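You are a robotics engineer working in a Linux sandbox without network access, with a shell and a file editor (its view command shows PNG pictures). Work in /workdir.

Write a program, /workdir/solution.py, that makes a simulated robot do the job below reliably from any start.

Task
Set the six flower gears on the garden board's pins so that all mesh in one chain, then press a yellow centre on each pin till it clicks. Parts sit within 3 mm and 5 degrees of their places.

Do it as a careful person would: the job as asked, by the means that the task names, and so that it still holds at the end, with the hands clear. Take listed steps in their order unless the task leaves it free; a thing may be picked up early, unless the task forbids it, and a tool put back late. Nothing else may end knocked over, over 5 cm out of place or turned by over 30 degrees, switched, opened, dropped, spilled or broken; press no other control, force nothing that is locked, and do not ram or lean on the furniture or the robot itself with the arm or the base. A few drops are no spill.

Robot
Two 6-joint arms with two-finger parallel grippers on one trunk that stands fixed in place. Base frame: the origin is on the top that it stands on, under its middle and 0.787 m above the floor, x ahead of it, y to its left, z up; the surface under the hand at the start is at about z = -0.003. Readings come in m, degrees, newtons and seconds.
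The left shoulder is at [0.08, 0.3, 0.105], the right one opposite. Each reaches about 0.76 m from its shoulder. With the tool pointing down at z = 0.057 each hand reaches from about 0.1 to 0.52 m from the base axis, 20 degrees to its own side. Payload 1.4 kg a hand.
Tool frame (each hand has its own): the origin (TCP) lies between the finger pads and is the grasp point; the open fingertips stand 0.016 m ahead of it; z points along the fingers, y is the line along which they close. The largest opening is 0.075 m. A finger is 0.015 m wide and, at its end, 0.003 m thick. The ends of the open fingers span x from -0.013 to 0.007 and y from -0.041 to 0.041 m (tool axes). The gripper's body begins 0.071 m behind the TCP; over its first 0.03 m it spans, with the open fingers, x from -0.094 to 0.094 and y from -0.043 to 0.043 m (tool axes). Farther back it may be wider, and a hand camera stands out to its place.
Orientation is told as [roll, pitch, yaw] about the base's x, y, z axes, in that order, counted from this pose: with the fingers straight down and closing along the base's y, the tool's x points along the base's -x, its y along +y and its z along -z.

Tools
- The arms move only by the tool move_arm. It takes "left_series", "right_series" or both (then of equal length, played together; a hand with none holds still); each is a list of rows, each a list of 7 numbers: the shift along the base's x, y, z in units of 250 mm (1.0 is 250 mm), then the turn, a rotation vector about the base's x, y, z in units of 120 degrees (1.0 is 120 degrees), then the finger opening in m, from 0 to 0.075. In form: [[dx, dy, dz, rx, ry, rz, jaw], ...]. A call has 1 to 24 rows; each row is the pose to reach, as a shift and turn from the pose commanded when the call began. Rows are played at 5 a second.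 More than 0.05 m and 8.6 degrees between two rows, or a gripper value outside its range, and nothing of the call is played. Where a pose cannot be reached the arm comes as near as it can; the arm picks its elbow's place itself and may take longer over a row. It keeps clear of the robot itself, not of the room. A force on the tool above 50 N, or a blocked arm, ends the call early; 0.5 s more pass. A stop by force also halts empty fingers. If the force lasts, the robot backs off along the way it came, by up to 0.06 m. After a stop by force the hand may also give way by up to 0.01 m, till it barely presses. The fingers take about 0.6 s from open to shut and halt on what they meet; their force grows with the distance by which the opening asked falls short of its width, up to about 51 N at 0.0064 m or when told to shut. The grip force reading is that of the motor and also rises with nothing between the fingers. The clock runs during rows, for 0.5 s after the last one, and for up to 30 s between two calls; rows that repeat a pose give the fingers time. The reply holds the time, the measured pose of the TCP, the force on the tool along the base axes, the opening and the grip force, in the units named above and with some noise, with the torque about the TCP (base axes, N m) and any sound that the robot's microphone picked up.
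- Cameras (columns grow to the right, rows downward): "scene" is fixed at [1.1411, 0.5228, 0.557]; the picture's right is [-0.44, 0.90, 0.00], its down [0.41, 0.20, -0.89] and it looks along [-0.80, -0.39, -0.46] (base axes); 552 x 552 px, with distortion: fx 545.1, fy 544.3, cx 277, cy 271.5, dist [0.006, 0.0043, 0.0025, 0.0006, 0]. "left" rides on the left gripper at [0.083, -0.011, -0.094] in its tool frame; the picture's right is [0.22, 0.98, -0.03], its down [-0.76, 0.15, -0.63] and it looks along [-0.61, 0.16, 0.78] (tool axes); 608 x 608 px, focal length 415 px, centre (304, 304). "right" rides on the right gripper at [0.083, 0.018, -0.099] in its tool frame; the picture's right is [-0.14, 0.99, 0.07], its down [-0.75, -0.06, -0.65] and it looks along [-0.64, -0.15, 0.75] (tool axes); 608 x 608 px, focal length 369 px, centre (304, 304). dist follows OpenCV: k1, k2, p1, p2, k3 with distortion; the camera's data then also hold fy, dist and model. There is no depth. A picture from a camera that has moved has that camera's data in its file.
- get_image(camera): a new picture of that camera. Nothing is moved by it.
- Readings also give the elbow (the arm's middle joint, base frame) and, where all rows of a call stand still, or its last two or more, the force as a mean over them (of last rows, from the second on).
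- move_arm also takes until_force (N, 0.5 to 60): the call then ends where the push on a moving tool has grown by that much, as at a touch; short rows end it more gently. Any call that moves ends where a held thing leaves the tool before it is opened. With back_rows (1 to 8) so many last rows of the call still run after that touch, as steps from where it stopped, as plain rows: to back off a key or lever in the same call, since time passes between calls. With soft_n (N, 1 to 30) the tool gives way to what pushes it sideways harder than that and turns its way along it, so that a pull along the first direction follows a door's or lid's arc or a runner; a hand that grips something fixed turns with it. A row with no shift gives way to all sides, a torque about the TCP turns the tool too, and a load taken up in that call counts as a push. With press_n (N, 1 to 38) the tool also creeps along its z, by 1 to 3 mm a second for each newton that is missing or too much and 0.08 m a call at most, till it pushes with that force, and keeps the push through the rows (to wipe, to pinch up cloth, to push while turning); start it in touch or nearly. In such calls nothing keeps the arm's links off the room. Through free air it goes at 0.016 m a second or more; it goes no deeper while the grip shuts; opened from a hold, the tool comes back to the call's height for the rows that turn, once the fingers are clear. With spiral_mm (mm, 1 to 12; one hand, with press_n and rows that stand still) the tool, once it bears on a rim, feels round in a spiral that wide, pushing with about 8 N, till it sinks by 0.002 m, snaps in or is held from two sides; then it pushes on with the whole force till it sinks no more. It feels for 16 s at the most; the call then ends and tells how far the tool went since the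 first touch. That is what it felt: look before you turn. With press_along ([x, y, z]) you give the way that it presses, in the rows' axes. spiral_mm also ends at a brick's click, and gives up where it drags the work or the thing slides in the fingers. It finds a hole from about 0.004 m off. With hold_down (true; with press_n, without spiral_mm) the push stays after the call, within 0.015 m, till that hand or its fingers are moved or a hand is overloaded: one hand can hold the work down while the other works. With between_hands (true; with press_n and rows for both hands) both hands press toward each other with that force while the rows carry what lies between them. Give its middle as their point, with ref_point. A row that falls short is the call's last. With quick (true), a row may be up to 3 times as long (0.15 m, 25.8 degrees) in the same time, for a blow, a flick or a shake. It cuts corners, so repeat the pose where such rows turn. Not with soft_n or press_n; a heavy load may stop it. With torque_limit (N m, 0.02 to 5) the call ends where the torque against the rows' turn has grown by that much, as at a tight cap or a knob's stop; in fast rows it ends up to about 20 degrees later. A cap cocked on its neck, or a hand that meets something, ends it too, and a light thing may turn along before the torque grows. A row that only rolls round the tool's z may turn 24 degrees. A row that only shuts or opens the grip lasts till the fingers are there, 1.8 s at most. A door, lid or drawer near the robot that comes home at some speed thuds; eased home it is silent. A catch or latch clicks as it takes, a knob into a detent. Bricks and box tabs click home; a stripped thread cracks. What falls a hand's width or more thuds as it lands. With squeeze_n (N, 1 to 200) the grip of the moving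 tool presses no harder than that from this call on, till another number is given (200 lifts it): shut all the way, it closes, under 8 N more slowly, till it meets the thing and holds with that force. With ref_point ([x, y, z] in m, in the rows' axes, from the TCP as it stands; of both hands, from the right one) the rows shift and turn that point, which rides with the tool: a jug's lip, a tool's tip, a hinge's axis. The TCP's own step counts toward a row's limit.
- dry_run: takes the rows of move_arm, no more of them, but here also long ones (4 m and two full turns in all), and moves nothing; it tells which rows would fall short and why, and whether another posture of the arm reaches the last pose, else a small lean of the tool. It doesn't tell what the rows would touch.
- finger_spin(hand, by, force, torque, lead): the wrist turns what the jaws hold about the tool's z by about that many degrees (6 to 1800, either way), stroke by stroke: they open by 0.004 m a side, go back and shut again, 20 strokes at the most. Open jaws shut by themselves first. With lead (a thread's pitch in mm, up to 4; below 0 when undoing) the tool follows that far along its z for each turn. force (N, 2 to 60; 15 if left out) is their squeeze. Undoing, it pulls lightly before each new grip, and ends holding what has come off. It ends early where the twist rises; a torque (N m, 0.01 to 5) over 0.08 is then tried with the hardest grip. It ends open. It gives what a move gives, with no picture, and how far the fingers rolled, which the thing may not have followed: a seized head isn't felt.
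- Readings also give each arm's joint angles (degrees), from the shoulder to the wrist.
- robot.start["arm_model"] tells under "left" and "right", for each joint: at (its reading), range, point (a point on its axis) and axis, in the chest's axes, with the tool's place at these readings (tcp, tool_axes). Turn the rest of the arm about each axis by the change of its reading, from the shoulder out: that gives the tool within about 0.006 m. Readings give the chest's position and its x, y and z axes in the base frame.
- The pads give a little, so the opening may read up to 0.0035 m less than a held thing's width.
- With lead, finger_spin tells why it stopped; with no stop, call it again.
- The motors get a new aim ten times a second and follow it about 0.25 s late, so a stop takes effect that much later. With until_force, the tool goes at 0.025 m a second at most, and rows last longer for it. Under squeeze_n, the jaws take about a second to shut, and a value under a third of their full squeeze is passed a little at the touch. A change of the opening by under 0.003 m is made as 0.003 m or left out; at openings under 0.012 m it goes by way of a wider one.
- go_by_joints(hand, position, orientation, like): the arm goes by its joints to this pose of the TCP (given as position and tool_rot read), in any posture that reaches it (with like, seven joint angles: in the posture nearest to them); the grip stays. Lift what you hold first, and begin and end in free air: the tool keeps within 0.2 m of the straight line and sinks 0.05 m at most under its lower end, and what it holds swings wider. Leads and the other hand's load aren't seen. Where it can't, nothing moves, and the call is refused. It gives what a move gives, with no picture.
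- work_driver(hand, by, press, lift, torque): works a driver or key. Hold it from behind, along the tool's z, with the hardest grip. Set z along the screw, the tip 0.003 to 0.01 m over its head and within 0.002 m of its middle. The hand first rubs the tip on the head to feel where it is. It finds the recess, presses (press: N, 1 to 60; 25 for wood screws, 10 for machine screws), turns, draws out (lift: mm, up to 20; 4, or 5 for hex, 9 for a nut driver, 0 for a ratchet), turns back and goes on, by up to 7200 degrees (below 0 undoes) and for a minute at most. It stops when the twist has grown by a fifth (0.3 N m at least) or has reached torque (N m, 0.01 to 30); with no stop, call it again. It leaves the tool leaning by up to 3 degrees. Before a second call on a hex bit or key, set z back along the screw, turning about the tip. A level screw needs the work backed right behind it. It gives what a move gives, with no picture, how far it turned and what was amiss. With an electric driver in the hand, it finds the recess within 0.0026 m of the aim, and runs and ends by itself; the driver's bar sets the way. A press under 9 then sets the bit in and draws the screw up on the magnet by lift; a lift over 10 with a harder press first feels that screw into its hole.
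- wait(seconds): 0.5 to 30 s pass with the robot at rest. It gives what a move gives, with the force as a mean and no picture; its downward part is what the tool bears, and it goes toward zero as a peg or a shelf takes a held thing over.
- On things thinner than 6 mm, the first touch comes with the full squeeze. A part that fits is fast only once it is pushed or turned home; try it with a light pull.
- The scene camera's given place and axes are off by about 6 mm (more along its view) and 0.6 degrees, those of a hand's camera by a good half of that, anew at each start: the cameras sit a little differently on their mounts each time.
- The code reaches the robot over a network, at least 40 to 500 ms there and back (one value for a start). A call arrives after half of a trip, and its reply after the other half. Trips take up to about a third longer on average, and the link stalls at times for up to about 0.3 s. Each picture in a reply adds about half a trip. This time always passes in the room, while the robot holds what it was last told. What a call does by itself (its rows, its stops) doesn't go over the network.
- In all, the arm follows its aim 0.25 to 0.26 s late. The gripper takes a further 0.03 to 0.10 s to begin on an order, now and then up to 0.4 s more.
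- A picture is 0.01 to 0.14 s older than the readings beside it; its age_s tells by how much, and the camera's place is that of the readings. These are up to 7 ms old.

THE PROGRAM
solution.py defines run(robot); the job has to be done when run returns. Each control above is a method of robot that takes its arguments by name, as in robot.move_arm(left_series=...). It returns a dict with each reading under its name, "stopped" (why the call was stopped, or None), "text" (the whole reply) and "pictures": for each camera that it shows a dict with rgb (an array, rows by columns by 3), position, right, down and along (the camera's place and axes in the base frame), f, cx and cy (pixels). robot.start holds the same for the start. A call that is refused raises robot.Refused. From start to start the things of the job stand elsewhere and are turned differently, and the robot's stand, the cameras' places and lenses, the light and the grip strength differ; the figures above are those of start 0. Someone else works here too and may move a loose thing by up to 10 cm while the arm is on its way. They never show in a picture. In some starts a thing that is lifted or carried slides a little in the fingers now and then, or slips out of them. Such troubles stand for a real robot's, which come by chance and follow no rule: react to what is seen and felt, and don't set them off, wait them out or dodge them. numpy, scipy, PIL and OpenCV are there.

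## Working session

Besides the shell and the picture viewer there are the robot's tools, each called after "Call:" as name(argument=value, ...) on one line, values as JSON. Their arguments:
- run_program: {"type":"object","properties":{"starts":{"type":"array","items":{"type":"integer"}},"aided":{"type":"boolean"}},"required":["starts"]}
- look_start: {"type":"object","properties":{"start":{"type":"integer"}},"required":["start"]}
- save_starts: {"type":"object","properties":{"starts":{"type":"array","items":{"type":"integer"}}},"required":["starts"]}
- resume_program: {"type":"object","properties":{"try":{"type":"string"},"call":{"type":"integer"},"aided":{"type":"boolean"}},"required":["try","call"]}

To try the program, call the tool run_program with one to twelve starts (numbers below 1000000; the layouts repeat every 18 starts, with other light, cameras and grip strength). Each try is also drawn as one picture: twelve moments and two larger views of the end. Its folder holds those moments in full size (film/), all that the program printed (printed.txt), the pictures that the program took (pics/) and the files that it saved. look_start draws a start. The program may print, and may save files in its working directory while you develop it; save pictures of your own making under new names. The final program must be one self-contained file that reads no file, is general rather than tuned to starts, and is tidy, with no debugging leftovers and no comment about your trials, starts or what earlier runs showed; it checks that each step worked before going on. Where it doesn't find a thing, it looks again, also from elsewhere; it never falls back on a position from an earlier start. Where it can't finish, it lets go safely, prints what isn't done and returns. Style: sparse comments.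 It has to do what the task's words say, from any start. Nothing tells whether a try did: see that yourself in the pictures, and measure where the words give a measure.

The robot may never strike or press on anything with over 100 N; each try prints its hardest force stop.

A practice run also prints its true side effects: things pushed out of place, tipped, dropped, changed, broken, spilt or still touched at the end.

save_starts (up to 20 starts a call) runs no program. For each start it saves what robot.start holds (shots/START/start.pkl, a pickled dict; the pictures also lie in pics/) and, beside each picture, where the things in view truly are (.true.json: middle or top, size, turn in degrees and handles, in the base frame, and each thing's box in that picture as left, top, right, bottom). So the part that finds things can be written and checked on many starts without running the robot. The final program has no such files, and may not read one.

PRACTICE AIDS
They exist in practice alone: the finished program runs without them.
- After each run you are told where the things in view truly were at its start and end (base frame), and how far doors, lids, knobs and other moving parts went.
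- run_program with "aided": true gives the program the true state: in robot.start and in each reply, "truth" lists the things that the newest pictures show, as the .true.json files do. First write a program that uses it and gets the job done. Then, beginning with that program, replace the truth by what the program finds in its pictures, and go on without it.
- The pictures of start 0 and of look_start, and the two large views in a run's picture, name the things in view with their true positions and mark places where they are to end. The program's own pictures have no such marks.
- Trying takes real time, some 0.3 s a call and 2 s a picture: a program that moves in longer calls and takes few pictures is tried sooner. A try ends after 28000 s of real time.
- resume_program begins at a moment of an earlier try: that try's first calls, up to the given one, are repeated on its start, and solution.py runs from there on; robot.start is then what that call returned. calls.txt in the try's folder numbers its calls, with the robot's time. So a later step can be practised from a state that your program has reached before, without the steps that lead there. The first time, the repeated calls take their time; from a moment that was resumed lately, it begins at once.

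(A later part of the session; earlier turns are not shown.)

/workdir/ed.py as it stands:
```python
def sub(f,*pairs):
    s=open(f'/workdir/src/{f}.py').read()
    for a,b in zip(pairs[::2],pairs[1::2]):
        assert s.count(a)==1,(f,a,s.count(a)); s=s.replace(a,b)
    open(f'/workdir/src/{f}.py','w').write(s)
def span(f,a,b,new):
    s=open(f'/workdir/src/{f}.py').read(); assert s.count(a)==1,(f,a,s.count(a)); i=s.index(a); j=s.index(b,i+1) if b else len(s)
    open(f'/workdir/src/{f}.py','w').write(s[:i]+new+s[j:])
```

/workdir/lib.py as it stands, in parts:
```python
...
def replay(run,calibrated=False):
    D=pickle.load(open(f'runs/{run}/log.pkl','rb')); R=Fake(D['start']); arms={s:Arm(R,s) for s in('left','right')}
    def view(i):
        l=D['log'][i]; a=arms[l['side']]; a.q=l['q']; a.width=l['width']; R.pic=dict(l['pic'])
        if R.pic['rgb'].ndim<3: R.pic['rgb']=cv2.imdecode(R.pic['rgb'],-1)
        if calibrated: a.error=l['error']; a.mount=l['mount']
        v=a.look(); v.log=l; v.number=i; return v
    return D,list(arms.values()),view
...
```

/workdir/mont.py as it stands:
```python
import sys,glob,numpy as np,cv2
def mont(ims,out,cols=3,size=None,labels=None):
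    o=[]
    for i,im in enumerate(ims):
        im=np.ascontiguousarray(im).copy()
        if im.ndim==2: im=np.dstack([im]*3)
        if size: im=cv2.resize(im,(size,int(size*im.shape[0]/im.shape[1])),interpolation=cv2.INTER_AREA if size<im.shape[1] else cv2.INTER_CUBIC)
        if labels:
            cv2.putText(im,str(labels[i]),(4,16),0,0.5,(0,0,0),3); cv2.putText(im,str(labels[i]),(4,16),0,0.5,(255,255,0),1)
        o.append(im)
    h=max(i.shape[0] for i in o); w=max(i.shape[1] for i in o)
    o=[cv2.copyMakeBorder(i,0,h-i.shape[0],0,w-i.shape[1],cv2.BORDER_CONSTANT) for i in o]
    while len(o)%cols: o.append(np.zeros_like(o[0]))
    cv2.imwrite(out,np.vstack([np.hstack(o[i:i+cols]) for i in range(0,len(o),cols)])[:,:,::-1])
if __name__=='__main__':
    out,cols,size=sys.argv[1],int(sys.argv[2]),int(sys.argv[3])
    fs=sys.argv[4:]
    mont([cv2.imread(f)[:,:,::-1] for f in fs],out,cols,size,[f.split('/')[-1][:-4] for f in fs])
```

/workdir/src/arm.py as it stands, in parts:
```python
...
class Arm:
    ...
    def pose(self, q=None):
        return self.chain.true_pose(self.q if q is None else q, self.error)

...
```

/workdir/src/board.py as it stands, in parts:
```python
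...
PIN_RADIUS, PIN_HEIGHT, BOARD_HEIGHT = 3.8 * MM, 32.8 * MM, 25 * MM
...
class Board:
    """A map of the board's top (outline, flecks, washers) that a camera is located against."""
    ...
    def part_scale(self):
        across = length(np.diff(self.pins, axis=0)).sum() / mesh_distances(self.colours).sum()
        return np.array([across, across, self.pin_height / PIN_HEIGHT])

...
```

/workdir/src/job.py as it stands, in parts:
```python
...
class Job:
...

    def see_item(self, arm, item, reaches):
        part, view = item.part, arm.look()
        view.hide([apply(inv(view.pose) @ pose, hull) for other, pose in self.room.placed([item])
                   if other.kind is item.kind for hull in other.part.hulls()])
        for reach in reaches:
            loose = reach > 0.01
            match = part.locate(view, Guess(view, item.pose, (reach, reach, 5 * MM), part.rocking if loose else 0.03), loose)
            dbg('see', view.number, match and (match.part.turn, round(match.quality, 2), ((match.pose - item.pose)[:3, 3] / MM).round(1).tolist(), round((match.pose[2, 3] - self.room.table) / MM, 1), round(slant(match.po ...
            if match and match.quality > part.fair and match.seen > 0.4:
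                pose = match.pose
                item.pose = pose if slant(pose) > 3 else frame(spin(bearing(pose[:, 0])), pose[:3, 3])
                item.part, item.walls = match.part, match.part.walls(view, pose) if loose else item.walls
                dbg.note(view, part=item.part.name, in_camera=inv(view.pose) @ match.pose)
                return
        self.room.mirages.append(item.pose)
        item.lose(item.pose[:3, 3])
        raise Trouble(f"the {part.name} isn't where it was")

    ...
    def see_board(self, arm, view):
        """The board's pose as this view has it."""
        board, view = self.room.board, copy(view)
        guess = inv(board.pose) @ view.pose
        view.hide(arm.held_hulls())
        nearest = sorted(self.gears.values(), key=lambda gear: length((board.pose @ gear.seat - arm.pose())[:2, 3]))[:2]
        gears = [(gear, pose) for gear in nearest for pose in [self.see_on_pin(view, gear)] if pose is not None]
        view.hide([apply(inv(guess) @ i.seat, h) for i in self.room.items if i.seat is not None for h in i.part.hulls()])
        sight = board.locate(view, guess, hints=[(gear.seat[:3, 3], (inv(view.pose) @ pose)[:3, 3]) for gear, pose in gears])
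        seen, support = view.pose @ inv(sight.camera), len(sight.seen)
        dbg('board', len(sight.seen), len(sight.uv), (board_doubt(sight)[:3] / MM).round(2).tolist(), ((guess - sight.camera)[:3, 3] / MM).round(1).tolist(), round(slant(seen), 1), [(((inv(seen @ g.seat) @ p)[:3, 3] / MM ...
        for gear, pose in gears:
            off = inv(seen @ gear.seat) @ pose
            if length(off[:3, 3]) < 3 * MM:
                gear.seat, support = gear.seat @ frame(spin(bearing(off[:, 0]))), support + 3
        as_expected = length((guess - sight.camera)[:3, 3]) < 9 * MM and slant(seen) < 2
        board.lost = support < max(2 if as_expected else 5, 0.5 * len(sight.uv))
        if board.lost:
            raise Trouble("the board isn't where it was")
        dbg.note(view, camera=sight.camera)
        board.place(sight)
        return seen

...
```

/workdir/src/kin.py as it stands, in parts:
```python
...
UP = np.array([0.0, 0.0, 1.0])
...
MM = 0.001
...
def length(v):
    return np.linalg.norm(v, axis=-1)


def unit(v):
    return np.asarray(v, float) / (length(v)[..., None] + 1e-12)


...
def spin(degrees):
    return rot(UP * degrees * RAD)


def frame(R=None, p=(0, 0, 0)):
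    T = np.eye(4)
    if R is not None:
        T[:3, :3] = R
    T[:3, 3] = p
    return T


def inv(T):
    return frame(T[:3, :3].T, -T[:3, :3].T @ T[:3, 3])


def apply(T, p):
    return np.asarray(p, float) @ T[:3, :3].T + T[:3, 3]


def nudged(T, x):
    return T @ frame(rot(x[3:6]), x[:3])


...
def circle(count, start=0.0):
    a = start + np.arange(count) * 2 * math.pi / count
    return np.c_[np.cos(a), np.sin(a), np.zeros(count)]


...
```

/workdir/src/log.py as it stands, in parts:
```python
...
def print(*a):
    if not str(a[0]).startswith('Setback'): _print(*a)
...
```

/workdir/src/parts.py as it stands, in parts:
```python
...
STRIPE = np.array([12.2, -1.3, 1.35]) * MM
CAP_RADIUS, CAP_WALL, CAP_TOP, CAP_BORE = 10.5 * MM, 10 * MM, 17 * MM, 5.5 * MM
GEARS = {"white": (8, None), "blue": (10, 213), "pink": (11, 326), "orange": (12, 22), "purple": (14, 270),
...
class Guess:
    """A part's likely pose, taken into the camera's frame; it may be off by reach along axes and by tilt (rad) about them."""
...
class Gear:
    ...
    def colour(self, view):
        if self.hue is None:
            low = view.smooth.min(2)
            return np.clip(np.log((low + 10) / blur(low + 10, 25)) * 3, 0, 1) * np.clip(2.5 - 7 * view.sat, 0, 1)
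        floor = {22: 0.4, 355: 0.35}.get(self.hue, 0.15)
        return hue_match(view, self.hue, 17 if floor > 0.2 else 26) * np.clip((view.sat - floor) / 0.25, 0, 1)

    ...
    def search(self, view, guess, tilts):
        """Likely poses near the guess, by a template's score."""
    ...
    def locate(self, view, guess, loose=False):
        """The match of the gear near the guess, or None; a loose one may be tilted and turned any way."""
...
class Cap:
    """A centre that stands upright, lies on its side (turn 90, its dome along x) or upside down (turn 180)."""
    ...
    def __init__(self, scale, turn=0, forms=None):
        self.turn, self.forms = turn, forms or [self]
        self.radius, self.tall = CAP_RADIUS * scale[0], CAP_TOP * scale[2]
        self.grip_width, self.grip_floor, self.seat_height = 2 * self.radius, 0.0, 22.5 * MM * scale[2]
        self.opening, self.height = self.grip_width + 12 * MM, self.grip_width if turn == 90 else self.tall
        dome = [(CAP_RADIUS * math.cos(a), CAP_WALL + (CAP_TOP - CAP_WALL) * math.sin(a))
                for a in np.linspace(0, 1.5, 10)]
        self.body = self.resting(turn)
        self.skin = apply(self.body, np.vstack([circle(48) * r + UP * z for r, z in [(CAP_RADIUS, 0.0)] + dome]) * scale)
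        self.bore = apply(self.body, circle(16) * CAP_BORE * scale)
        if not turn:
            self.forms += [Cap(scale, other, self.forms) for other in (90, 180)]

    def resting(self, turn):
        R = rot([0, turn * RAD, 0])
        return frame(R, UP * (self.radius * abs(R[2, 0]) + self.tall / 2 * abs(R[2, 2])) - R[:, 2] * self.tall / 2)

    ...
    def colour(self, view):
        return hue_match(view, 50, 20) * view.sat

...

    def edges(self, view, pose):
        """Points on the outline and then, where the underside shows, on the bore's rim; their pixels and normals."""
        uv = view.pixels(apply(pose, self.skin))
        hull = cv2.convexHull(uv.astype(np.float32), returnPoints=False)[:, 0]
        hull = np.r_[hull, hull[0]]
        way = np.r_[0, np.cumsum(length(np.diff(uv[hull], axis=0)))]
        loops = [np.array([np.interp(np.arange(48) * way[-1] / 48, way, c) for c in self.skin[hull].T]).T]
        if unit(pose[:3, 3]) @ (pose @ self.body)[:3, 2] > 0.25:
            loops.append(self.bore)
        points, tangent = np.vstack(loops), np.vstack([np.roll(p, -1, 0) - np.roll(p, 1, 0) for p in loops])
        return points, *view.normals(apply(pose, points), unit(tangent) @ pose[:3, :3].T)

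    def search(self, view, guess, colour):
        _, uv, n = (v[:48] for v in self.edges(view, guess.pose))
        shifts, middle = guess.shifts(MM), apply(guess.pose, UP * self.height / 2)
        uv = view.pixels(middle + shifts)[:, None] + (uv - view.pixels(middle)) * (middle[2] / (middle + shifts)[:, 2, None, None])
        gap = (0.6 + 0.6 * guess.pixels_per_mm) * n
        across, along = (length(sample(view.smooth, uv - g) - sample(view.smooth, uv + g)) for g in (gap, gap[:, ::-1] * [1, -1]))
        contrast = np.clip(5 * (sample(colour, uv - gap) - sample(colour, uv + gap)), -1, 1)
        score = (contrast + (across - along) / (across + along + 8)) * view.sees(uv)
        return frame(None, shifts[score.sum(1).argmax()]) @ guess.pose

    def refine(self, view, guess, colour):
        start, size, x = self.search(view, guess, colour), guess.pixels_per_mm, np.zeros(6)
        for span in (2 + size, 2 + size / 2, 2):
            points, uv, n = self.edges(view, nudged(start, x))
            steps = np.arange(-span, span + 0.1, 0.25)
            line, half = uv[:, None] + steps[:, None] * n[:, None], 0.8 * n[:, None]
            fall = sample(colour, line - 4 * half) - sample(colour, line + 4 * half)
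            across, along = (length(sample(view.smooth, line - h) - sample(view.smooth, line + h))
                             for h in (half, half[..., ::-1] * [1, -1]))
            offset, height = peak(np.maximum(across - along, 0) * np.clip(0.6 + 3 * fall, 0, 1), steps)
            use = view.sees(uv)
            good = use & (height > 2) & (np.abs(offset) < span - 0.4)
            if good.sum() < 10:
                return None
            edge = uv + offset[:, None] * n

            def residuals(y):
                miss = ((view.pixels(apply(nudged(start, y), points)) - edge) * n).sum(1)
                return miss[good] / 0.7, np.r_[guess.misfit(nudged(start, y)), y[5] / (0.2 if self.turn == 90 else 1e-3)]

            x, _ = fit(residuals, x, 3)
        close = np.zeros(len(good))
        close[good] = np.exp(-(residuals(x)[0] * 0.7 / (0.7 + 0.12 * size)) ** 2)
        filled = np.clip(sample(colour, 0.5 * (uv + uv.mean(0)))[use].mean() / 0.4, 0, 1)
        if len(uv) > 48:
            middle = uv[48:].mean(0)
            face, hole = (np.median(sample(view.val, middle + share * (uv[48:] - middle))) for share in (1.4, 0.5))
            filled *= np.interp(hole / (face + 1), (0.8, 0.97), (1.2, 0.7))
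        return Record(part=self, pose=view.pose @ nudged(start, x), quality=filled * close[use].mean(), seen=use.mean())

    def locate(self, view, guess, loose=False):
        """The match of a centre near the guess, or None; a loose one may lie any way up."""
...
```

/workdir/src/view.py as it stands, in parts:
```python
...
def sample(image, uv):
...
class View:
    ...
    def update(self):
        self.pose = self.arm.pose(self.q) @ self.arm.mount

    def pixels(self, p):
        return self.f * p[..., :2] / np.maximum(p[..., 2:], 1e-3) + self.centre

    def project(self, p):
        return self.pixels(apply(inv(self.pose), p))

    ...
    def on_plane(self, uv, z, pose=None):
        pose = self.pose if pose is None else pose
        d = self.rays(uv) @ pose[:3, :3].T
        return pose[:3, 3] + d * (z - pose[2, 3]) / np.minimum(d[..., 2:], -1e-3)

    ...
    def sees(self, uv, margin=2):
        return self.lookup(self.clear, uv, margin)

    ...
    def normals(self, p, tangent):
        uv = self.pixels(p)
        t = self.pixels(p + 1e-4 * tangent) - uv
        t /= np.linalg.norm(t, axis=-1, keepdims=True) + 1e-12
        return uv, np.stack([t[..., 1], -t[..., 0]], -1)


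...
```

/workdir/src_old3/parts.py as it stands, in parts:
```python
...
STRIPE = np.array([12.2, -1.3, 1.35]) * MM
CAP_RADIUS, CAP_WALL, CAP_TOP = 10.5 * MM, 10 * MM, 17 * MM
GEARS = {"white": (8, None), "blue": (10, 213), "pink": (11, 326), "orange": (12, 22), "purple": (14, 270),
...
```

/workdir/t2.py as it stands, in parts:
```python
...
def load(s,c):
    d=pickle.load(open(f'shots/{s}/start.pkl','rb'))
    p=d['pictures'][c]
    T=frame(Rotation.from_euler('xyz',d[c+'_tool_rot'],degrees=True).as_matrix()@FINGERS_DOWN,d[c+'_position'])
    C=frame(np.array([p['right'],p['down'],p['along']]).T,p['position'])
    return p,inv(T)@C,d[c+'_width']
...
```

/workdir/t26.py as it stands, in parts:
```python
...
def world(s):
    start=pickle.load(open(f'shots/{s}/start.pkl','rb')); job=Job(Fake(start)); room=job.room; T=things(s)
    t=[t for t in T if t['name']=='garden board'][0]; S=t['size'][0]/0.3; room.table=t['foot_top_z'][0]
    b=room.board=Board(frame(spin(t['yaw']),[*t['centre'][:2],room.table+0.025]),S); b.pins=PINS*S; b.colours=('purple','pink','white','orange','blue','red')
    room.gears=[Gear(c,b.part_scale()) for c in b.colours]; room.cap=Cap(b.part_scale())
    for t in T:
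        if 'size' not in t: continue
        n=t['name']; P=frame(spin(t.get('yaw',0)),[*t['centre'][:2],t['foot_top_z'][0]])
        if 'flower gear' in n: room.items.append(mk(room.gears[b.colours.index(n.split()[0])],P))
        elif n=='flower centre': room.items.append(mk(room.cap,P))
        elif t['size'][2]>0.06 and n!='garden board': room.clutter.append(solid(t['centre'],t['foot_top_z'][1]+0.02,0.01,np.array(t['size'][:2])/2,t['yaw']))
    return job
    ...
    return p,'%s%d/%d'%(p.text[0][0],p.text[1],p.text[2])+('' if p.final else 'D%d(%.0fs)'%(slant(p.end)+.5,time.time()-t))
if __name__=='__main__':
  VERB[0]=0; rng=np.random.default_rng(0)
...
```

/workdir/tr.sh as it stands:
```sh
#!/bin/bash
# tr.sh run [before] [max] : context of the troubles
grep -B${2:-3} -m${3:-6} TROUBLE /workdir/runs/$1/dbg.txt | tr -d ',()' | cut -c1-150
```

Call:
run_program(starts=[4,13,15,16], aided=true)

```text
start 4: the program ran to its end; ended at 1408 s after 735 calls; force stops 0; side effects: none; picture: runs/021_start4/film.png
truly, at the start (base frame, m): garden board middle [0.296, -0.028, 0.021], turned 79.0 degrees; red flower gear middle [0.21, -0.362, 0.014], turned -153.0 degrees; blue flower gear middle [0.3, 0.234, 0.007], turned -119.0 degrees; orange flower gear middle [0.353, 0.348, 0.007], turned 150.0 degrees; white flower gear middle [0.208, -0.228, 0.007], turned 89.0 degrees; pink flower gear middle [0.305, -0.332, 0.007], turned -149.0 degrees; purple flower gear middle [0.462, 0.315, 0.007], turned -99.0 degrees; flower centre middle [0.229, -0.473, 0.0], turned -124.0 degrees; flower centre middle [0.297, -0.271, 0.005], turned -64.0 degrees; flower centre middle [0.351, -0.289, 0.005], turned 101.0 degrees; flower centre middle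 [0.403, 0.264, 0.005], turned 36.0 degrees; flower centre middle [0.36, 0.191, 0.005], turned 150.0 degrees; flower centre middle [0.448, 0.185, 0.005], turned 138.0 degrees; activity tray middle [0.4, 0.28, -0.002], turned 76.0 degrees; activity tray middle [0.255, -0.329, -0.002], turned 77.0 degrees; model tower middle [0.643, 0.426, 0.077], turned -131.0 degrees
truly, at the end (base frame, m): garden board middle [0.296, -0.028, 0.021], turned 79.0 degrees; red flower gear middle [0.245, -0.123, 0.033], turned -147.0 degrees; blue flower gear middle [0.298, -0.08, 0.027], turned -149.0 degrees; orange flower gear middle [0.268, -0.031, 0.027], turned 34.0 degrees; white flower gear middle [0.312, 0.0, 0.027], turned -167.0 degrees; pink flower gear middle [0.291, 0.044, 0.027], turned -74.0 degrees; purple flower gear middle [0.351, 0.072, 0.027], turned -144.0 degrees; flower centre middle [0.268, -0.03, 0.047], turned 16.0 degrees; flower centre middle [0.245, -0.124, 0.047], turned -37.0 degrees; flower centre middle [0.351, 0.073, 0.047], turned 151.0 degrees; flower centre middle [0.291, 0.045, 0.047], turned 23.0 degrees; flower centre middle [0.312, -0.001, 0.047], turned -159.0 degrees; flower centre middle [0.301, 0.24, 0.008], turned -34.0 degrees; activity tray middle [0.255, -0.329, -0.002], turned 77.0 degrees; activity tray middle [0.401, 0.279, -0.002], turned 78.0 degrees; purple pyjama top middle [0.363, 0.657, -0.006], its own corners (two of the hem, then the upper outer ends) [[0.57, 0.417, -0.006], [0.66, 0.77, -0.005], [0.307, 0.954, -0.005], [0.173, 0.422, -0.005]], the middle of its top edge [0.146, 0.712, -0.006], 100% lying open
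The yellow centre has slipped out of the fingers.
The yellow centre has slipped out of the fingers.
The yellow centre has slipped out of the fingers.
The yellow centre has slipped out of the fingers.
Not done: 1 of the centres are not on their pins.

start 13: the program ran to its end; ended at 1344 s after 771 calls; force stops 1, the hardest at 50 N; side effects: none; picture: runs/021_start13/film.png
truly, at the start (base frame, m): garden board middle [0.358, 0.031, 0.024], turned -162.0 degrees; red flower gear middle [0.356, 0.361, 0.017], turned -89.0 degrees; blue flower gear middle [0.425, -0.165, 0.01], turned -50.0 degrees; orange flower gear middle [0.397, -0.302, 0.01], turned -16.0 degrees; white flower gear middle [0.325, 0.279, 0.01], turned -92.0 degrees; pink flower gear middle [0.264, 0.409, 0.01], turned -117.0 degrees; purple flower gear middle [0.279, -0.296, 0.01], turned 95.0 degrees; flower centre middle [0.315, 0.53, 0.004], turned 34.0 degrees; flower centre middle [0.398, 0.282, 0.008], turned -93.0 degrees; flower centre middle [0.249, 0.317, 0.008], turned -27.0 degrees; flower centre middle [0.276, -0.203, 0.008], turned 97.0 degrees; flower centre middle [0.321, -0.17, 0.008], turned -34.0 degrees; flower centre middle [0.273, -0.148, 0.008], turned 105.0 degrees; activity tray middle [0.333, -0.245, 0.001], turned -90.0 degrees; activity tray middle [0.318, 0.36, 0.001], turned -86.0 degrees; purple pyjama top middle [0.463, -0.606, -0.003], its own corners (two of the hem, then the upper outer ends) [[0.204, -0.423, -0.003], [0.203, -0.788, -0.002], [0.59, -0.88, -0.002], [0.591, -0.331, -0.002]], the middle of its top edge [0.687, -0.606, -0.003], 100% lying open
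truly, at the end (base frame, m): garden board middle [0.358, 0.031, 0.024], turned -162.0 degrees; red flower gear middle [0.462, 0.034, 0.037], turned -45.0 degrees; blue flower gear middle [0.4, 0.058, 0.031], turned -39.0 degrees; orange flower gear middle [0.373, 0.01, 0.031], turned 8.0 degrees; white flower gear middle [0.327, 0.032, 0.031], turned 169.0 degrees; pink flower gear middle [0.298, -0.007, 0.031], turned 150.0 degrees; purple flower gear middle [0.247, 0.031, 0.031], turned 151.0 degrees; flower centre middle [0.4, 0.058, 0.051], turned 129.0 degrees; flower centre middle [0.247, 0.031, 0.051], turned -149.0 degrees; flower centre middle [0.298, -0.007, 0.051], turned -84.0 degrees; flower centre middle [0.462, 0.034, 0.051], turned 61.0 degrees; flower centre middle [0.296, -0.323, 0.01], turned -156.0 degrees; flower centre middle [0.373, 0.009, 0.051], turned -111.0 degrees; activity tray middle [0.318, 0.36, 0.001], turned -86.0 degrees; activity tray middle [0.335, -0.251, 0.001], turned -89.0 degrees; purple pyjama top middle [0.463, -0.606, -0.003], its own corners (two of the hem, then the upper outer ends) [[0.204, -0.423, -0.003], [0.203, -0.787, -0.001], [0.59, -0.88, -0.002], [0.591, -0.331, -0.002]], the middle of its top edge [0.687, -0.606, -0.003], 100% lying open
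The yellow centre has slipped out of the fingers.
The yellow centre has slipped out of the fingers.
The yellow centre has slipped out of the fingers.
The yellow centre has slipped out of the fingers.
The yellow centre has slipped out of the fingers.
solution.py:435: RuntimeWarning: Mean of empty slice.
  middle = self.marks[sight.index].mean(0)
  ret = um.true_divide(
Not done: 1 of the centres are not on their pins.

start 15: the program ran to its end; ended at 876 s after 518 calls; force stops 0; side effects: none; picture: runs/021_start15/film.png
truly, at the start (base frame, m): garden board middle [0.482, 0.242, 0.023], turned -8.0 degrees; red flower gear middle [0.537, 0.66, 0.015], turned 26.0 degrees; blue flower gear middle [0.425, -0.009, 0.009], turned 42.0 degrees; orange flower gear middle [0.432, -0.115, 0.009], turned 153.0 degrees; white flower gear middle [0.548, 0.522, 0.009], turned -124.0 degrees; pink flower gear middle [0.427, 0.667, 0.009], turned -179.0 degrees; purple flower gear middle [0.333, -0.096, 0.009], turned -63.0 degrees; flower centre middle [0.46, 0.56, 0.006], turned 59.0 degrees; flower centre middle [0.481, 0.587, 0.006], turned -114.0 degrees; flower centre middle [0.531, 0.421, 0.002], turned 165.0 degrees; flower centre middle [0.281, -0.005, 0.006], turned -139.0 degrees; flower centre middle [0.506, 0.07, 0.002], turned -81.0 degrees; flower centre middle [0.298, 0.043, 0.006], turned -126.0 degrees; purple pyjama top middle [0.443, -0.461, -0.005], its own corners (two of the hem, then the upper outer ends) [[0.215, -0.241, -0.006], [0.158, -0.601, -0.004], [0.525, -0.752, -0.005], [0.611, -0.21, -0.005]], the middle of its top edge [0.664, -0.497, -0.006], 100% lying open; activity tray middle [0.373, -0.067, -0.001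], turned -99.0 degrees; activity tray middle [0.488, 0.593, -0.001], turned -97.0 degrees
truly, at the end (base frame, m): garden board middle [0.482, 0.242, 0.023], turned -8.0 degrees; red flower gear middle [0.394, 0.283, 0.037], turned -16.0 degrees; blue flower gear middle [0.435, 0.237, 0.03], turned 98.0 degrees; orange flower gear middle [0.478, 0.266, 0.03], turned -156.0 degrees; white flower gear middle [0.507, 0.228, 0.03], turned -147.0 degrees; pink flower gear middle [0.547, 0.249, 0.03], turned 156.0 degrees; purple flower gear middle [0.574, 0.195, 0.03], turned -17.0 degrees; flower centre middle [0.547, 0.248, 0.051], turned 21.0 degrees; flower centre middle [0.574, 0.196, 0.051], turned -164.0 degrees; flower centre middle [0.446, 0.293, 0.027], turned 63.0 degrees; flower centre middle [0.394, 0.283, 0.051], turned -170.0 degrees; flower centre middle [0.479, 0.266, 0.051], turned -30.0 degrees; flower centre middle [0.507, 0.228, 0.051], turned -44.0 degrees; purple pyjama top middle [0.443, -0.461, -0.005], its own corners (two of the hem, then the upper outer ends) [[0.215, -0.241, -0.006], [0.158, -0.601, -0.004], [0.525, -0.752, -0.005], [0.611, -0.21, -0.005]], the middle of its top edge [0.664, -0.497, -0.006], 100% lying open; activity tray middle [0.488, 0.593, -0.001], turned -97.0 degrees
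The yellow centre has slipped out of the fingers.
The yellow centre has slipped out of the fingers.
The yellow centre has slipped out of the fingers.
The yellow centre has slipped out of the fingers.
Not done: 1 of the centres are not on their pins.

start 16: the program ran to its end; ended at 459 s after 279 calls; force stops 0; side effects: none; picture: runs/021_start16/film.png
truly, at the start (base frame, m): garden board middle [0.397, 0.096, 0.027], turned -7.0 degrees; red flower gear middle [0.32, 0.405, 0.02], turned 111.0 degrees; blue flower gear middle [0.2, 0.393, 0.014], turned 79.0 degrees; orange flower gear middle [0.466, -0.316, 0.014], turned 136.0 degrees; white flower gear middle [0.365, 0.544, 0.008], turned 131.0 degrees; pink flower gear middle [0.429, -0.205, 0.014], turned 175.0 degrees; purple flower gear middle [0.367, -0.339, 0.014], turned 33.0 degrees; flower centre middle [0.335, 0.31, 0.012], turned 154.0 degrees; flower centre middle [0.289, 0.238, 0.006], turned -55.0 degrees; flower centre middle [0.269, 0.334, 0.012], turned 97.0 degrees; flower centre middle [0.308, -0.157, 0.006], turned -116.0 degrees; flower centre middle [0.539, -0.277, 0.006], turned -147.0 degrees; flower centre middle [0.372, -0.192, 0.012], turned 5.0 degrees; activity tray middle [0.396, -0.285, 0.004], turned -79.0 degrees; seeds tin middle [0.512, 0.398, 0.055], turned -50.0 degrees; activity tray middle [0.269, 0.366, 0.004], turned -76.0 degrees
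truly, at the end (base frame, m): garden board middle [0.397, 0.096, 0.027], turned -7.0 degrees; red flower gear middle [0.325, 0.4, 0.02], turned 111.0 degrees; blue flower gear middle [0.344, 0.089, 0.034], turned 16.0 degrees; orange flower gear middle [0.392, 0.124, 0.034], turned -144.0 degrees; white flower gear middle [0.425, 0.081, 0.034], turned 108.0 degrees; pink flower gear middle [0.47, 0.105, 0.034], turned -129.0 degrees; purple flower gear middle [0.501, 0.046, 0.034], turned 79.0 degrees; flower centre middle [0.335, 0.309, 0.012], turned 154.0 degrees; flower centre middle [0.289, 0.238, 0.006], turned -55.0 degrees; flower centre middle [0.268, 0.333, 0.012], turned 97.0 degrees; flower centre middle [0.308, -0.157, 0.006], turned -116.0 degrees; flower centre middle [0.539, -0.277, 0.006], turned -147.0 degrees; flower centre middle [0.372, -0.192, 0.012], turned 5.0 degrees; activity tray middle [0.269, 0.366, 0.004], turned -76.0 degrees; seeds tin middle [0.512, 0.398, 0.055], turned -50.0 degrees; activity tray middle [0.396, -0.285, 0.004], turned -79.0 degrees
Not done: 1 of the gears are not on their pins.
Not done: 6 of the centres are not on their pins.
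```

```bash
cd /workdir && ./tr.sh 021_start16 5 3; echo; grep -E 'TROUBLE|found y|DETOUR|snap' runs/021_start4/dbg.txt | tr -d ',()' | cut -c1-140
```

```text
200 319 grip 77 0.83 [-0.0 0.0 0.0] -0.04 0.2 22.4
200 319 board 2 2 [0.05 0.1 0.37] [0.1 0.9 -0.5] 0.1 []
200 319 OFF [1.6 -1.9 50.5] 0.2 0.7 [1.0 -1.0 0.9]
202 322 grip 78 0.85 [-0.1 -0.0 0.0] -0.05 0.1 22.4
202 322 board 1 1 [0.06 0.12 0.38] [-0.3 -0.6 -0.7] 0.1 []
202 322 TROUBLE the board isn't where it was
--
208 332 grip 80 0.82 [0.0 0.0 -0.0] -0.03 0.1 22.4
208 332 board 2 2 [0.05 0.11 0.38] [0.6 -0.3 -0.4] 0.1 []
208 332 OFF [-1.0 -1.7 48.8] 0.3 0.5 [0.1 -0.5 -0.1]
210 334 grip 81 0.84 [0.0 -0.0 -0.1] -0.05 0.0 22.4
210 334 board 1 1 [0.06 0.12 0.37] [-0.3 -0.2 -0.6] 0.1 []
210 334 TROUBLE the board isn't where it was
214 340 board found 82 9 9
218 349 TROUBLE the red gear needs another grip

71 120 found yellow centre [0.94 0 0.91 0 0.9 0 0.88 0 0.86 0 0.74 0 0.49 90 0.45 90]
223 396 TROUBLE DEV DROP
237 415 TROUBLE DEV DROP
241 422 TROUBLE the yellow centre isn't where it was
263 462 press 18 snap [-0.1 0.9 17.4]
277 486 TROUBLE DEV DROP
279 488 TROUBLE no hand can bring the yellow centre to its pin
284 499 found yellow centre [0.8 0 0.79 0 0.4 90 0.4 0 0.35 0 0.33 90]
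288 513 found yellow centre [0.84 0 0.8 0 0.5 90 0.45 90 0.43 90 0.34 90 0.33 90 0.32 90]
316 560 found yellow centre [0.92 0 0.9 0 0.9 0 0.88 0 0.82 0 0.64 90 0.5 90 0.47 90]
334 597 press 18 snap [0.0 1.1 16.0]
356 634 press 18 snap [-0.2 0.8 15.6]
372 662 TROUBLE DEV DROP
391 696 press 18 snap [0.0 0.5 16.1]
394 701 plan yellow centre 90 'left' 0 -54 0 53 2 'DETOUR' 0 [0.301 0.235 -0.002]
417 747 TROUBLE the yellow centre missed its pin
427 764 TROUBLE the yellow centre missed its pin
433 777 TROUBLE the yellow centre needs another grip
439 790 found yellow centre [0.84 0 0.57 90 0.55 90 0.43 90 0.36 90]
456 823 TROUBLE the yellow centre missed its pin
466 842 TROUBLE the yellow centre missed its pin
472 856 TROUBLE the yellow centre needs another grip
473 858 plan yellow centre 90 'left' 35 61 27 66 2 'DETOUR' 75 [0.295 0.226 0.006]
475 862 TROUBLE the yellow centre isn't where it was
481 873 found yellow centre [0.84 180 0.6 90 0.41 90 0.39 90 0.36 90 0.31 90]
481 873 plan yellow centre 180 'left' 0 -45 9 17 2 'DETOUR' 0 [0.301 0.235 -0.002]
500 912 TROUBLE the yellow centre missed its pin
510 931 TROUBLE the yellow centre missed its pin
516 944 TROUBLE the yellow centre needs another grip
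517 946 TROUBLE no hand can bring the yellow centre to its pin
522 958 found yellow centre [0.47 90 0.43 90 0.41 90 0.35 90 0.32 90]
522 958 found yellow centre [0.47 90 0.43 90 0.41 90 0.35 90 0.32 90]
548 1004 found yellow centre [0.93 0 0.86 0 0.76 0 0.76 0 0.62 0 0.53 90 0.48 90 0.41 90]
575 1054 found yellow centre [0.93 0 0.86 0 0.74 180 0.65 0 0.53 90 0.5 90 0.48 90 0.47 0]
578 1070 plan yellow centre 180 'left' 0 -45 11 17 2 'DETOUR' 0 [0.301 0.235 -0.002]
590 1096 plan yellow centre 180 'right' -25 0 -1 69 0 'DETOUR' 75 [0.309 -0.327 0.009]
608 1134 found yellow centre [0.75 90 0.46 90 0.36 0 0.3 90]
614 1153 found yellow centre [0.75 90]
642 1201 found yellow centre [0.82 0 0.81 0 0.75 90 0.73 0 0.68 90 0.6 90 0.48 90 0.44 90]
642 1201 plan yellow centre 90 'left' 0 115 3 100 2 'DETOUR' 0 [0.301 0.235 -0.002]
645 1216 TROUBLE the yellow centre isn't where it was
646 1219 plan yellow centre 90 'right' -25 77 11 60 2 'DETOUR' 75 [0.31 -0.324 0.006]
665 1261 found yellow centre [0.83 90 0.62 90 0.46 90 0.44 0 0.36 0]
665 1261 plan yellow centre 90 'left' -30 47 13 84 2 'DETOUR' 75 [0.302 0.224 0.006]
668 1270 plan yellow centre 180 'left' -25 49 11 52 2 'DETOUR' 75 [0.301 0.227 0.009]
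675 1282 TROUBLE something beside the yellow centre is in the fingers' way
676 1284 plan yellow centre 180 'left' -25 45 6 125 2 'DETOUR' 75 [0.301 0.227 0.009]
683 1295 TROUBLE something beside the yellow centre is in the fingers' way
684 1297 plan yellow centre 180 'left' -25 45 5 196 2 'DETOUR' 75 [0.301 0.227 0.009]
688 1306 plan yellow centre 90 'left' 35 -16 8 68 2 'DETOUR' 75 [0.295 0.226 0.006]
690 1310 plan yellow centre 180 'left' 35 -15 6 75 2 'DETOUR' 75 [0.296 0.228 0.009]
702 1335 TROUBLE no hand can bring the yellow centre to its pin
708 1348 found yellow centre [0.7 0 0.6 0 0.39 90 0.38 0 0.34 0]
714 1368 found yellow centre [0.8 0 0.8 0 0.59 0 0.44 90 0.38 90 0.36 0]
731 1400 press 18 snap [-0.2 -0.8 17.8]
```

```bash
cd /workdir && cat > t43.py <<'EOF'
from lib import *
# set of views of loose centres with true tilt
S=[]
for r in sys.argv[1:]:
    D,arms,view=replay(r,True); b=Board(frame(),1); vars(b).update(D['board']); sc=b.part_scale()
    pins=apply(b.pose,b.pins); n=[i for i,l in enumerate(D['log']) if 'see_item' in l['tag']][0]
    tb=[t for t in D['start']['truth'] if t['name']=='garden board'][0]; off=np.r_[b.pose[:2,3]-tb['centre'][:2],b.pose[2,3]-BOARD_HEIGHT*sc[2]-tb['foot_top_z'][0]]
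    for i,l in enumerate(D['log']):
        if i<n or l['held']: continue
        v=None
        for t in l['truth'] or []:
            if t['name']!='flower centre': continue
            p=np.r_[t['centre'][:2],t['foot_top_z'][0]]+off
            if length(pins[:,:2]-p[:2]).min()<0.008: continue
            v=v or view(i); d=length(v.pose[:3,3]-p)
            if d<0.5 and v.sees(v.project(p),25) and (t['tilt']>20 or np.random.rand()<0.15):
                S.append(dict(r=r,i=i,p=p,tilt=t['tilt'],yaw=t['yaw'],d=d,scale=sc,pic=l['pic'],pose=v.pose,clear=np.packbits(v.clear),size=t['size']))
pickle.dump(S,open('turnset.pkl','wb')); print(len(S),np.unique([s['tilt'] for s in S],return_counts=True))
EOF
cat > t44.py <<'EOF'
from lib import *
S=pickle.load(open('turnset.pkl','rb'))
def mk(s):
    v=View(dict(s['pic'],rgb=cv2.imdecode(s['pic']['rgb'],-1))); v.clear=np.unpackbits(s['clear'])[:v.clear.size].reshape(v.clear.shape)>0; v.pose=s['pose']; return v
def crop(v,s,m):
    c=v.project(s['p']+UP*.008); h=int(v.f[0]*0.024/s['d']); k=64/h
    im=cv2.resize(cv2.getRectSubPix(v.rgb,(2*h,2*h),tuple(map(float,c))),(128,128),interpolation=cv2.INTER_CUBIC)
    if m:
        uv=m.part.edges(v,inv(v.pose)@m.pose)[1]
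        for p in (uv-c)*k+63.5: cv2.circle(im,tuple(np.round(p).astype(int)),1,(0,0,255),-1)
    return im
if __name__=='__main__':
    C={}; bad=[]; t0=time.time()
    for s in S:
        v=mk(s); cap=Cap(s['scale']); m=cap.locate(v,Guess(v,frame(None,s['p']),(.012,.012,.004),.01),True)
        true=90*round(s['tilt']/90); key=(s['d']>0.24,true,m.part.turn if m and m.quality>.55 else None); C.setdefault(key,[]).append(m.quality if m else 0)
        if key[2]!=true: bad.append((s['d'],crop(v,s,m),'%d>%s %.2f'%(s['tilt'],key[2],m.quality if m else 0)))
    for k in sorted(C,key=str): print(bool(k[0]),k[1:],len(C[k]),np.percentile(C[k],[10,50,90]))
    print(time.time()-t0); bad.sort(key=lambda b:b[0]); bad=bad[:24]+bad[24::max(1,len(bad)//24)][:24]
    mont([b[1] for b in bad],'v/a.png',8,None,[b[2] for b in bad])
EOF
python t43.py 021_start4 021_start13 021_start15 020_start6 019_start7 && python t44.py
```

```text
143 (array([  0,   1,  82,  83,  90, 180]), array([20,  2, 13, 11, 21, 76]))
False (0, 0) 13 [0.86 0.9  0.96]
False (0, 90) 1 [0.9 0.9 0.9]
False (0, None) 2 [0.41 0.43 0.45]
False (180, 0) 6 [0.84 0.87 0.93]
False (180, 180) 35 [0.68 0.81 0.99]
False (180, 90) 3 [0.74 0.8  0.82]
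False (180, None) 1 [0.54 0.54 0.54]
False (90, 90) 6 [0.61 0.74 0.86]
True (0, 0) 4 [0.73 0.89 0.94]
True (0, 90) 1 [0.82 0.82 0.82]
True (0, None) 1 [0.55 0.55 0.55]
True (180, 0) 10 [0.68 0.77 0.93]
True (180, 180) 7 [0.68 0.72 0.79]
True (180, 90) 13 [0.7  0.75 0.92]
True (180, None) 1 [0.42 0.42 0.42]
True (90, 0) 1 [0.59 0.59 0.59]
True (90, 90) 36 [0.65 0.76 0.88]
True (90, None) 2 [0.53 0.54 0.55]
24.03444790840149
```

View /workdir/v/a.png

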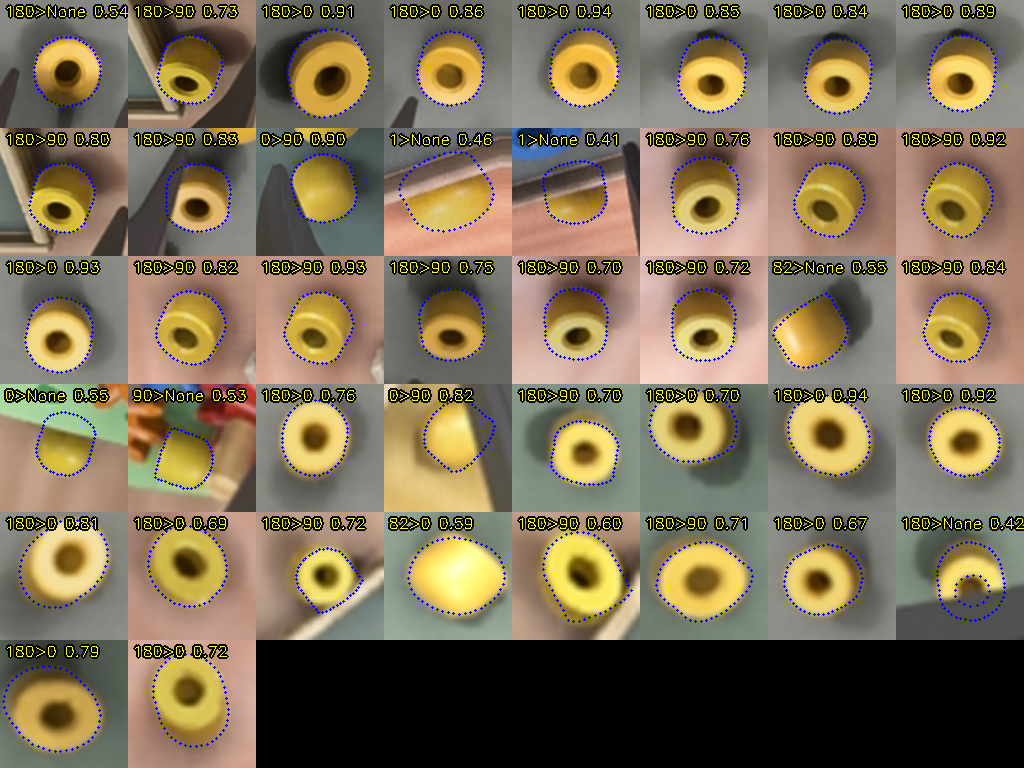

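```bash
cd /workdir && cat > e5.py <<'EOF'
from ed import *
sub('parts',"CAP_RADIUS, CAP_WALL, CAP_TOP, CAP_BORE = 10.5 * MM, 10 * MM, 17 * MM, 5.5 * MM","CAP_RADIUS, CAP_WALL, CAP_TOP = 10.5 * MM, 10 * MM, 17 * MM",
"""        self.bore = apply(self.body, circle(16) * CAP_BORE * scale)
""","",
"_, uv, n = (v[:48] for v in self.edges(view, guess.pose))","_, uv, n = self.edges(view, guess.pose)",
"def refine(self, view, guess, colour):","def refine(self, view, guess, colour, holes):")
span('parts','    def edges(self, view, pose):','    def search(self, view, guess, colour)','''    def edges(self, view, pose):
        """Points on the outline, and their pixels and normals."""
        uv = view.pixels(apply(pose, self.skin))
        hull = cv2.convexHull(uv.astype(np.float32), returnPoints=False)[:, 0]
        hull = np.r_[hull, hull[0]]
        way = np.r_[0, np.cumsum(length(np.diff(uv[hull], axis=0)))]
        points = np.array([np.interp(np.arange(48) * way[-1] / 48, way, c) for c in self.skin[hull].T]).T
        return points, *view.normals(apply(pose, points), unit(np.roll(points, -1, 0) - np.roll(points, 1, 0)) @ pose[:3, :3].T)

''')
span('parts','        if len(uv) > 48:',None,'''        body = nudged(start, x) @ self.body
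        if unit(body[:3, 3]) @ body[:3, 2] > 0.3:
            filled *= np.interp(sample(holes, view.pixels(apply(body, circle(6) * 2 * MM))).mean(), (0.05, 0.3), (0.6, 1.1))
        else:
            inside = np.vstack([uv + share * (uv.mean(0) - uv) for share in (0.5, 0.7, 0.9)])
            filled *= np.interp((sample(holes, inside) * view.sees(inside)).max(), (0.12, 0.3), (1, 0.6))
        return Record(part=self, pose=view.pose @ nudged(start, x), quality=filled * close[use].mean(), seen=use.mean())

    def locate(self, view, guess, loose=False):
        """The match of a centre near the guess, or None; a loose one may lie any way up."""
        filled = cv2.morphologyEx(view.val, cv2.MORPH_CLOSE, np.ones((2 * int(4.5 * guess.pixels_per_mm) + 3,) * 2))
        images = self.colour(view), 1 - (view.val + 5) / (filled + 5)
        best = first = self.refine(view, guess, *images)
        for form in self.forms if loose and first and first.quality > 0.25 else ():
            for yaw in range(0, 360, 30) if form.turn == 90 else (0,):
                near = Guess(view, first.pose @ frame(spin(yaw)), (4 * MM, 4 * MM, 2 * MM), self.rocking)
                found = form.refine(view, near, *images)
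                if found and found.quality * (1 if form is best.part else 0.95 * found.seen) > best.quality:
                    best = found
        return best
''')
sub('parts',"self.body = self.resting(turn)","self.body = self.resting(86 if turn == 90 else turn)")
sub('board',"        middle = self.marks[sight.index].mean(0)\n","        middle = np.vstack([self.marks[sight.index], sight.view.on_plane(sight.edges[0][::20], 0, sight.camera)]).mean(0)\n")
sub('job',"seen, support = view.pose @ inv(sight.camera), len(sight.seen)\n","seen, support = view.pose @ inv(sight.camera), len(sight.seen) + (np.bincount(sight.edges[1]) > 12).sum()\n")
EOF
python e5.py; python t44.py; grep -B3 -A3 'nan' runs/021_start13/dbg.txt | head -12 | cut -c1-200;  grep -B6 -A2 'force' runs/021_start13/dbg.txt | cut -c1-220
```

```text
False (0, 0) 14 [0.86 0.9  0.95]
False (0, None) 2 [0.26 0.34 0.41]
False (180, 180) 43 [0.66 0.88 1.03]
False (180, None) 2 [0.42 0.46 0.5 ]
False (90, 90) 5 [0.7  0.77 0.88]
False (90, None) 1 [0.48 0.48 0.48]
True (0, 0) 5 [0.64 0.74 0.93]
True (0, None) 1 [0.48 0.48 0.48]
True (180, 180) 29 [0.69 0.81 1.  ]
True (180, None) 2 [0.26 0.38 0.5 ]
True (90, 0) 1 [0.69 0.69 0.69]
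True (90, 90) 34 [0.65 0.79 0.9 ]
True (90, None) 4 [0.21 0.22 0.24]
23.56649875640869
160 266 board 9 9 [0.07, 0.07, 0.08] [0.1, 0.4, -0.2] 0.1 [([-0.3, -0.1, 0.5], -0.2)]
160 266 SEATED 63 ([0.0, 0.3, 0.1], 0.3, 0.1)
160 266 plan blue gear 0 ('right', 15, 15, 17) 25 2 
162 270 see 64 (0, (0.86), [-0.2, -1.4, 0.3], (5.7), 0.2, [])
164 273 see 65 (0, (0.84), [-0.3, 0.2, 0.0], (5.7), 0.1, [])
165 274 down [0.9, -0.2, 2.6]
167 276 TROUBLE the right hand was stopped: stopped in row 1 (right hand): the force on the tool passed its limit at 50 N (the readings are from after the stop); the commanded pose is now the measured one
169 279 plan blue gear 0 ('right', 15, 15, 17) 25 2 
171 281 see 66 (0, (0.89), [1.4, -1.1, 0.4], (6.1), 0.1, [])
```

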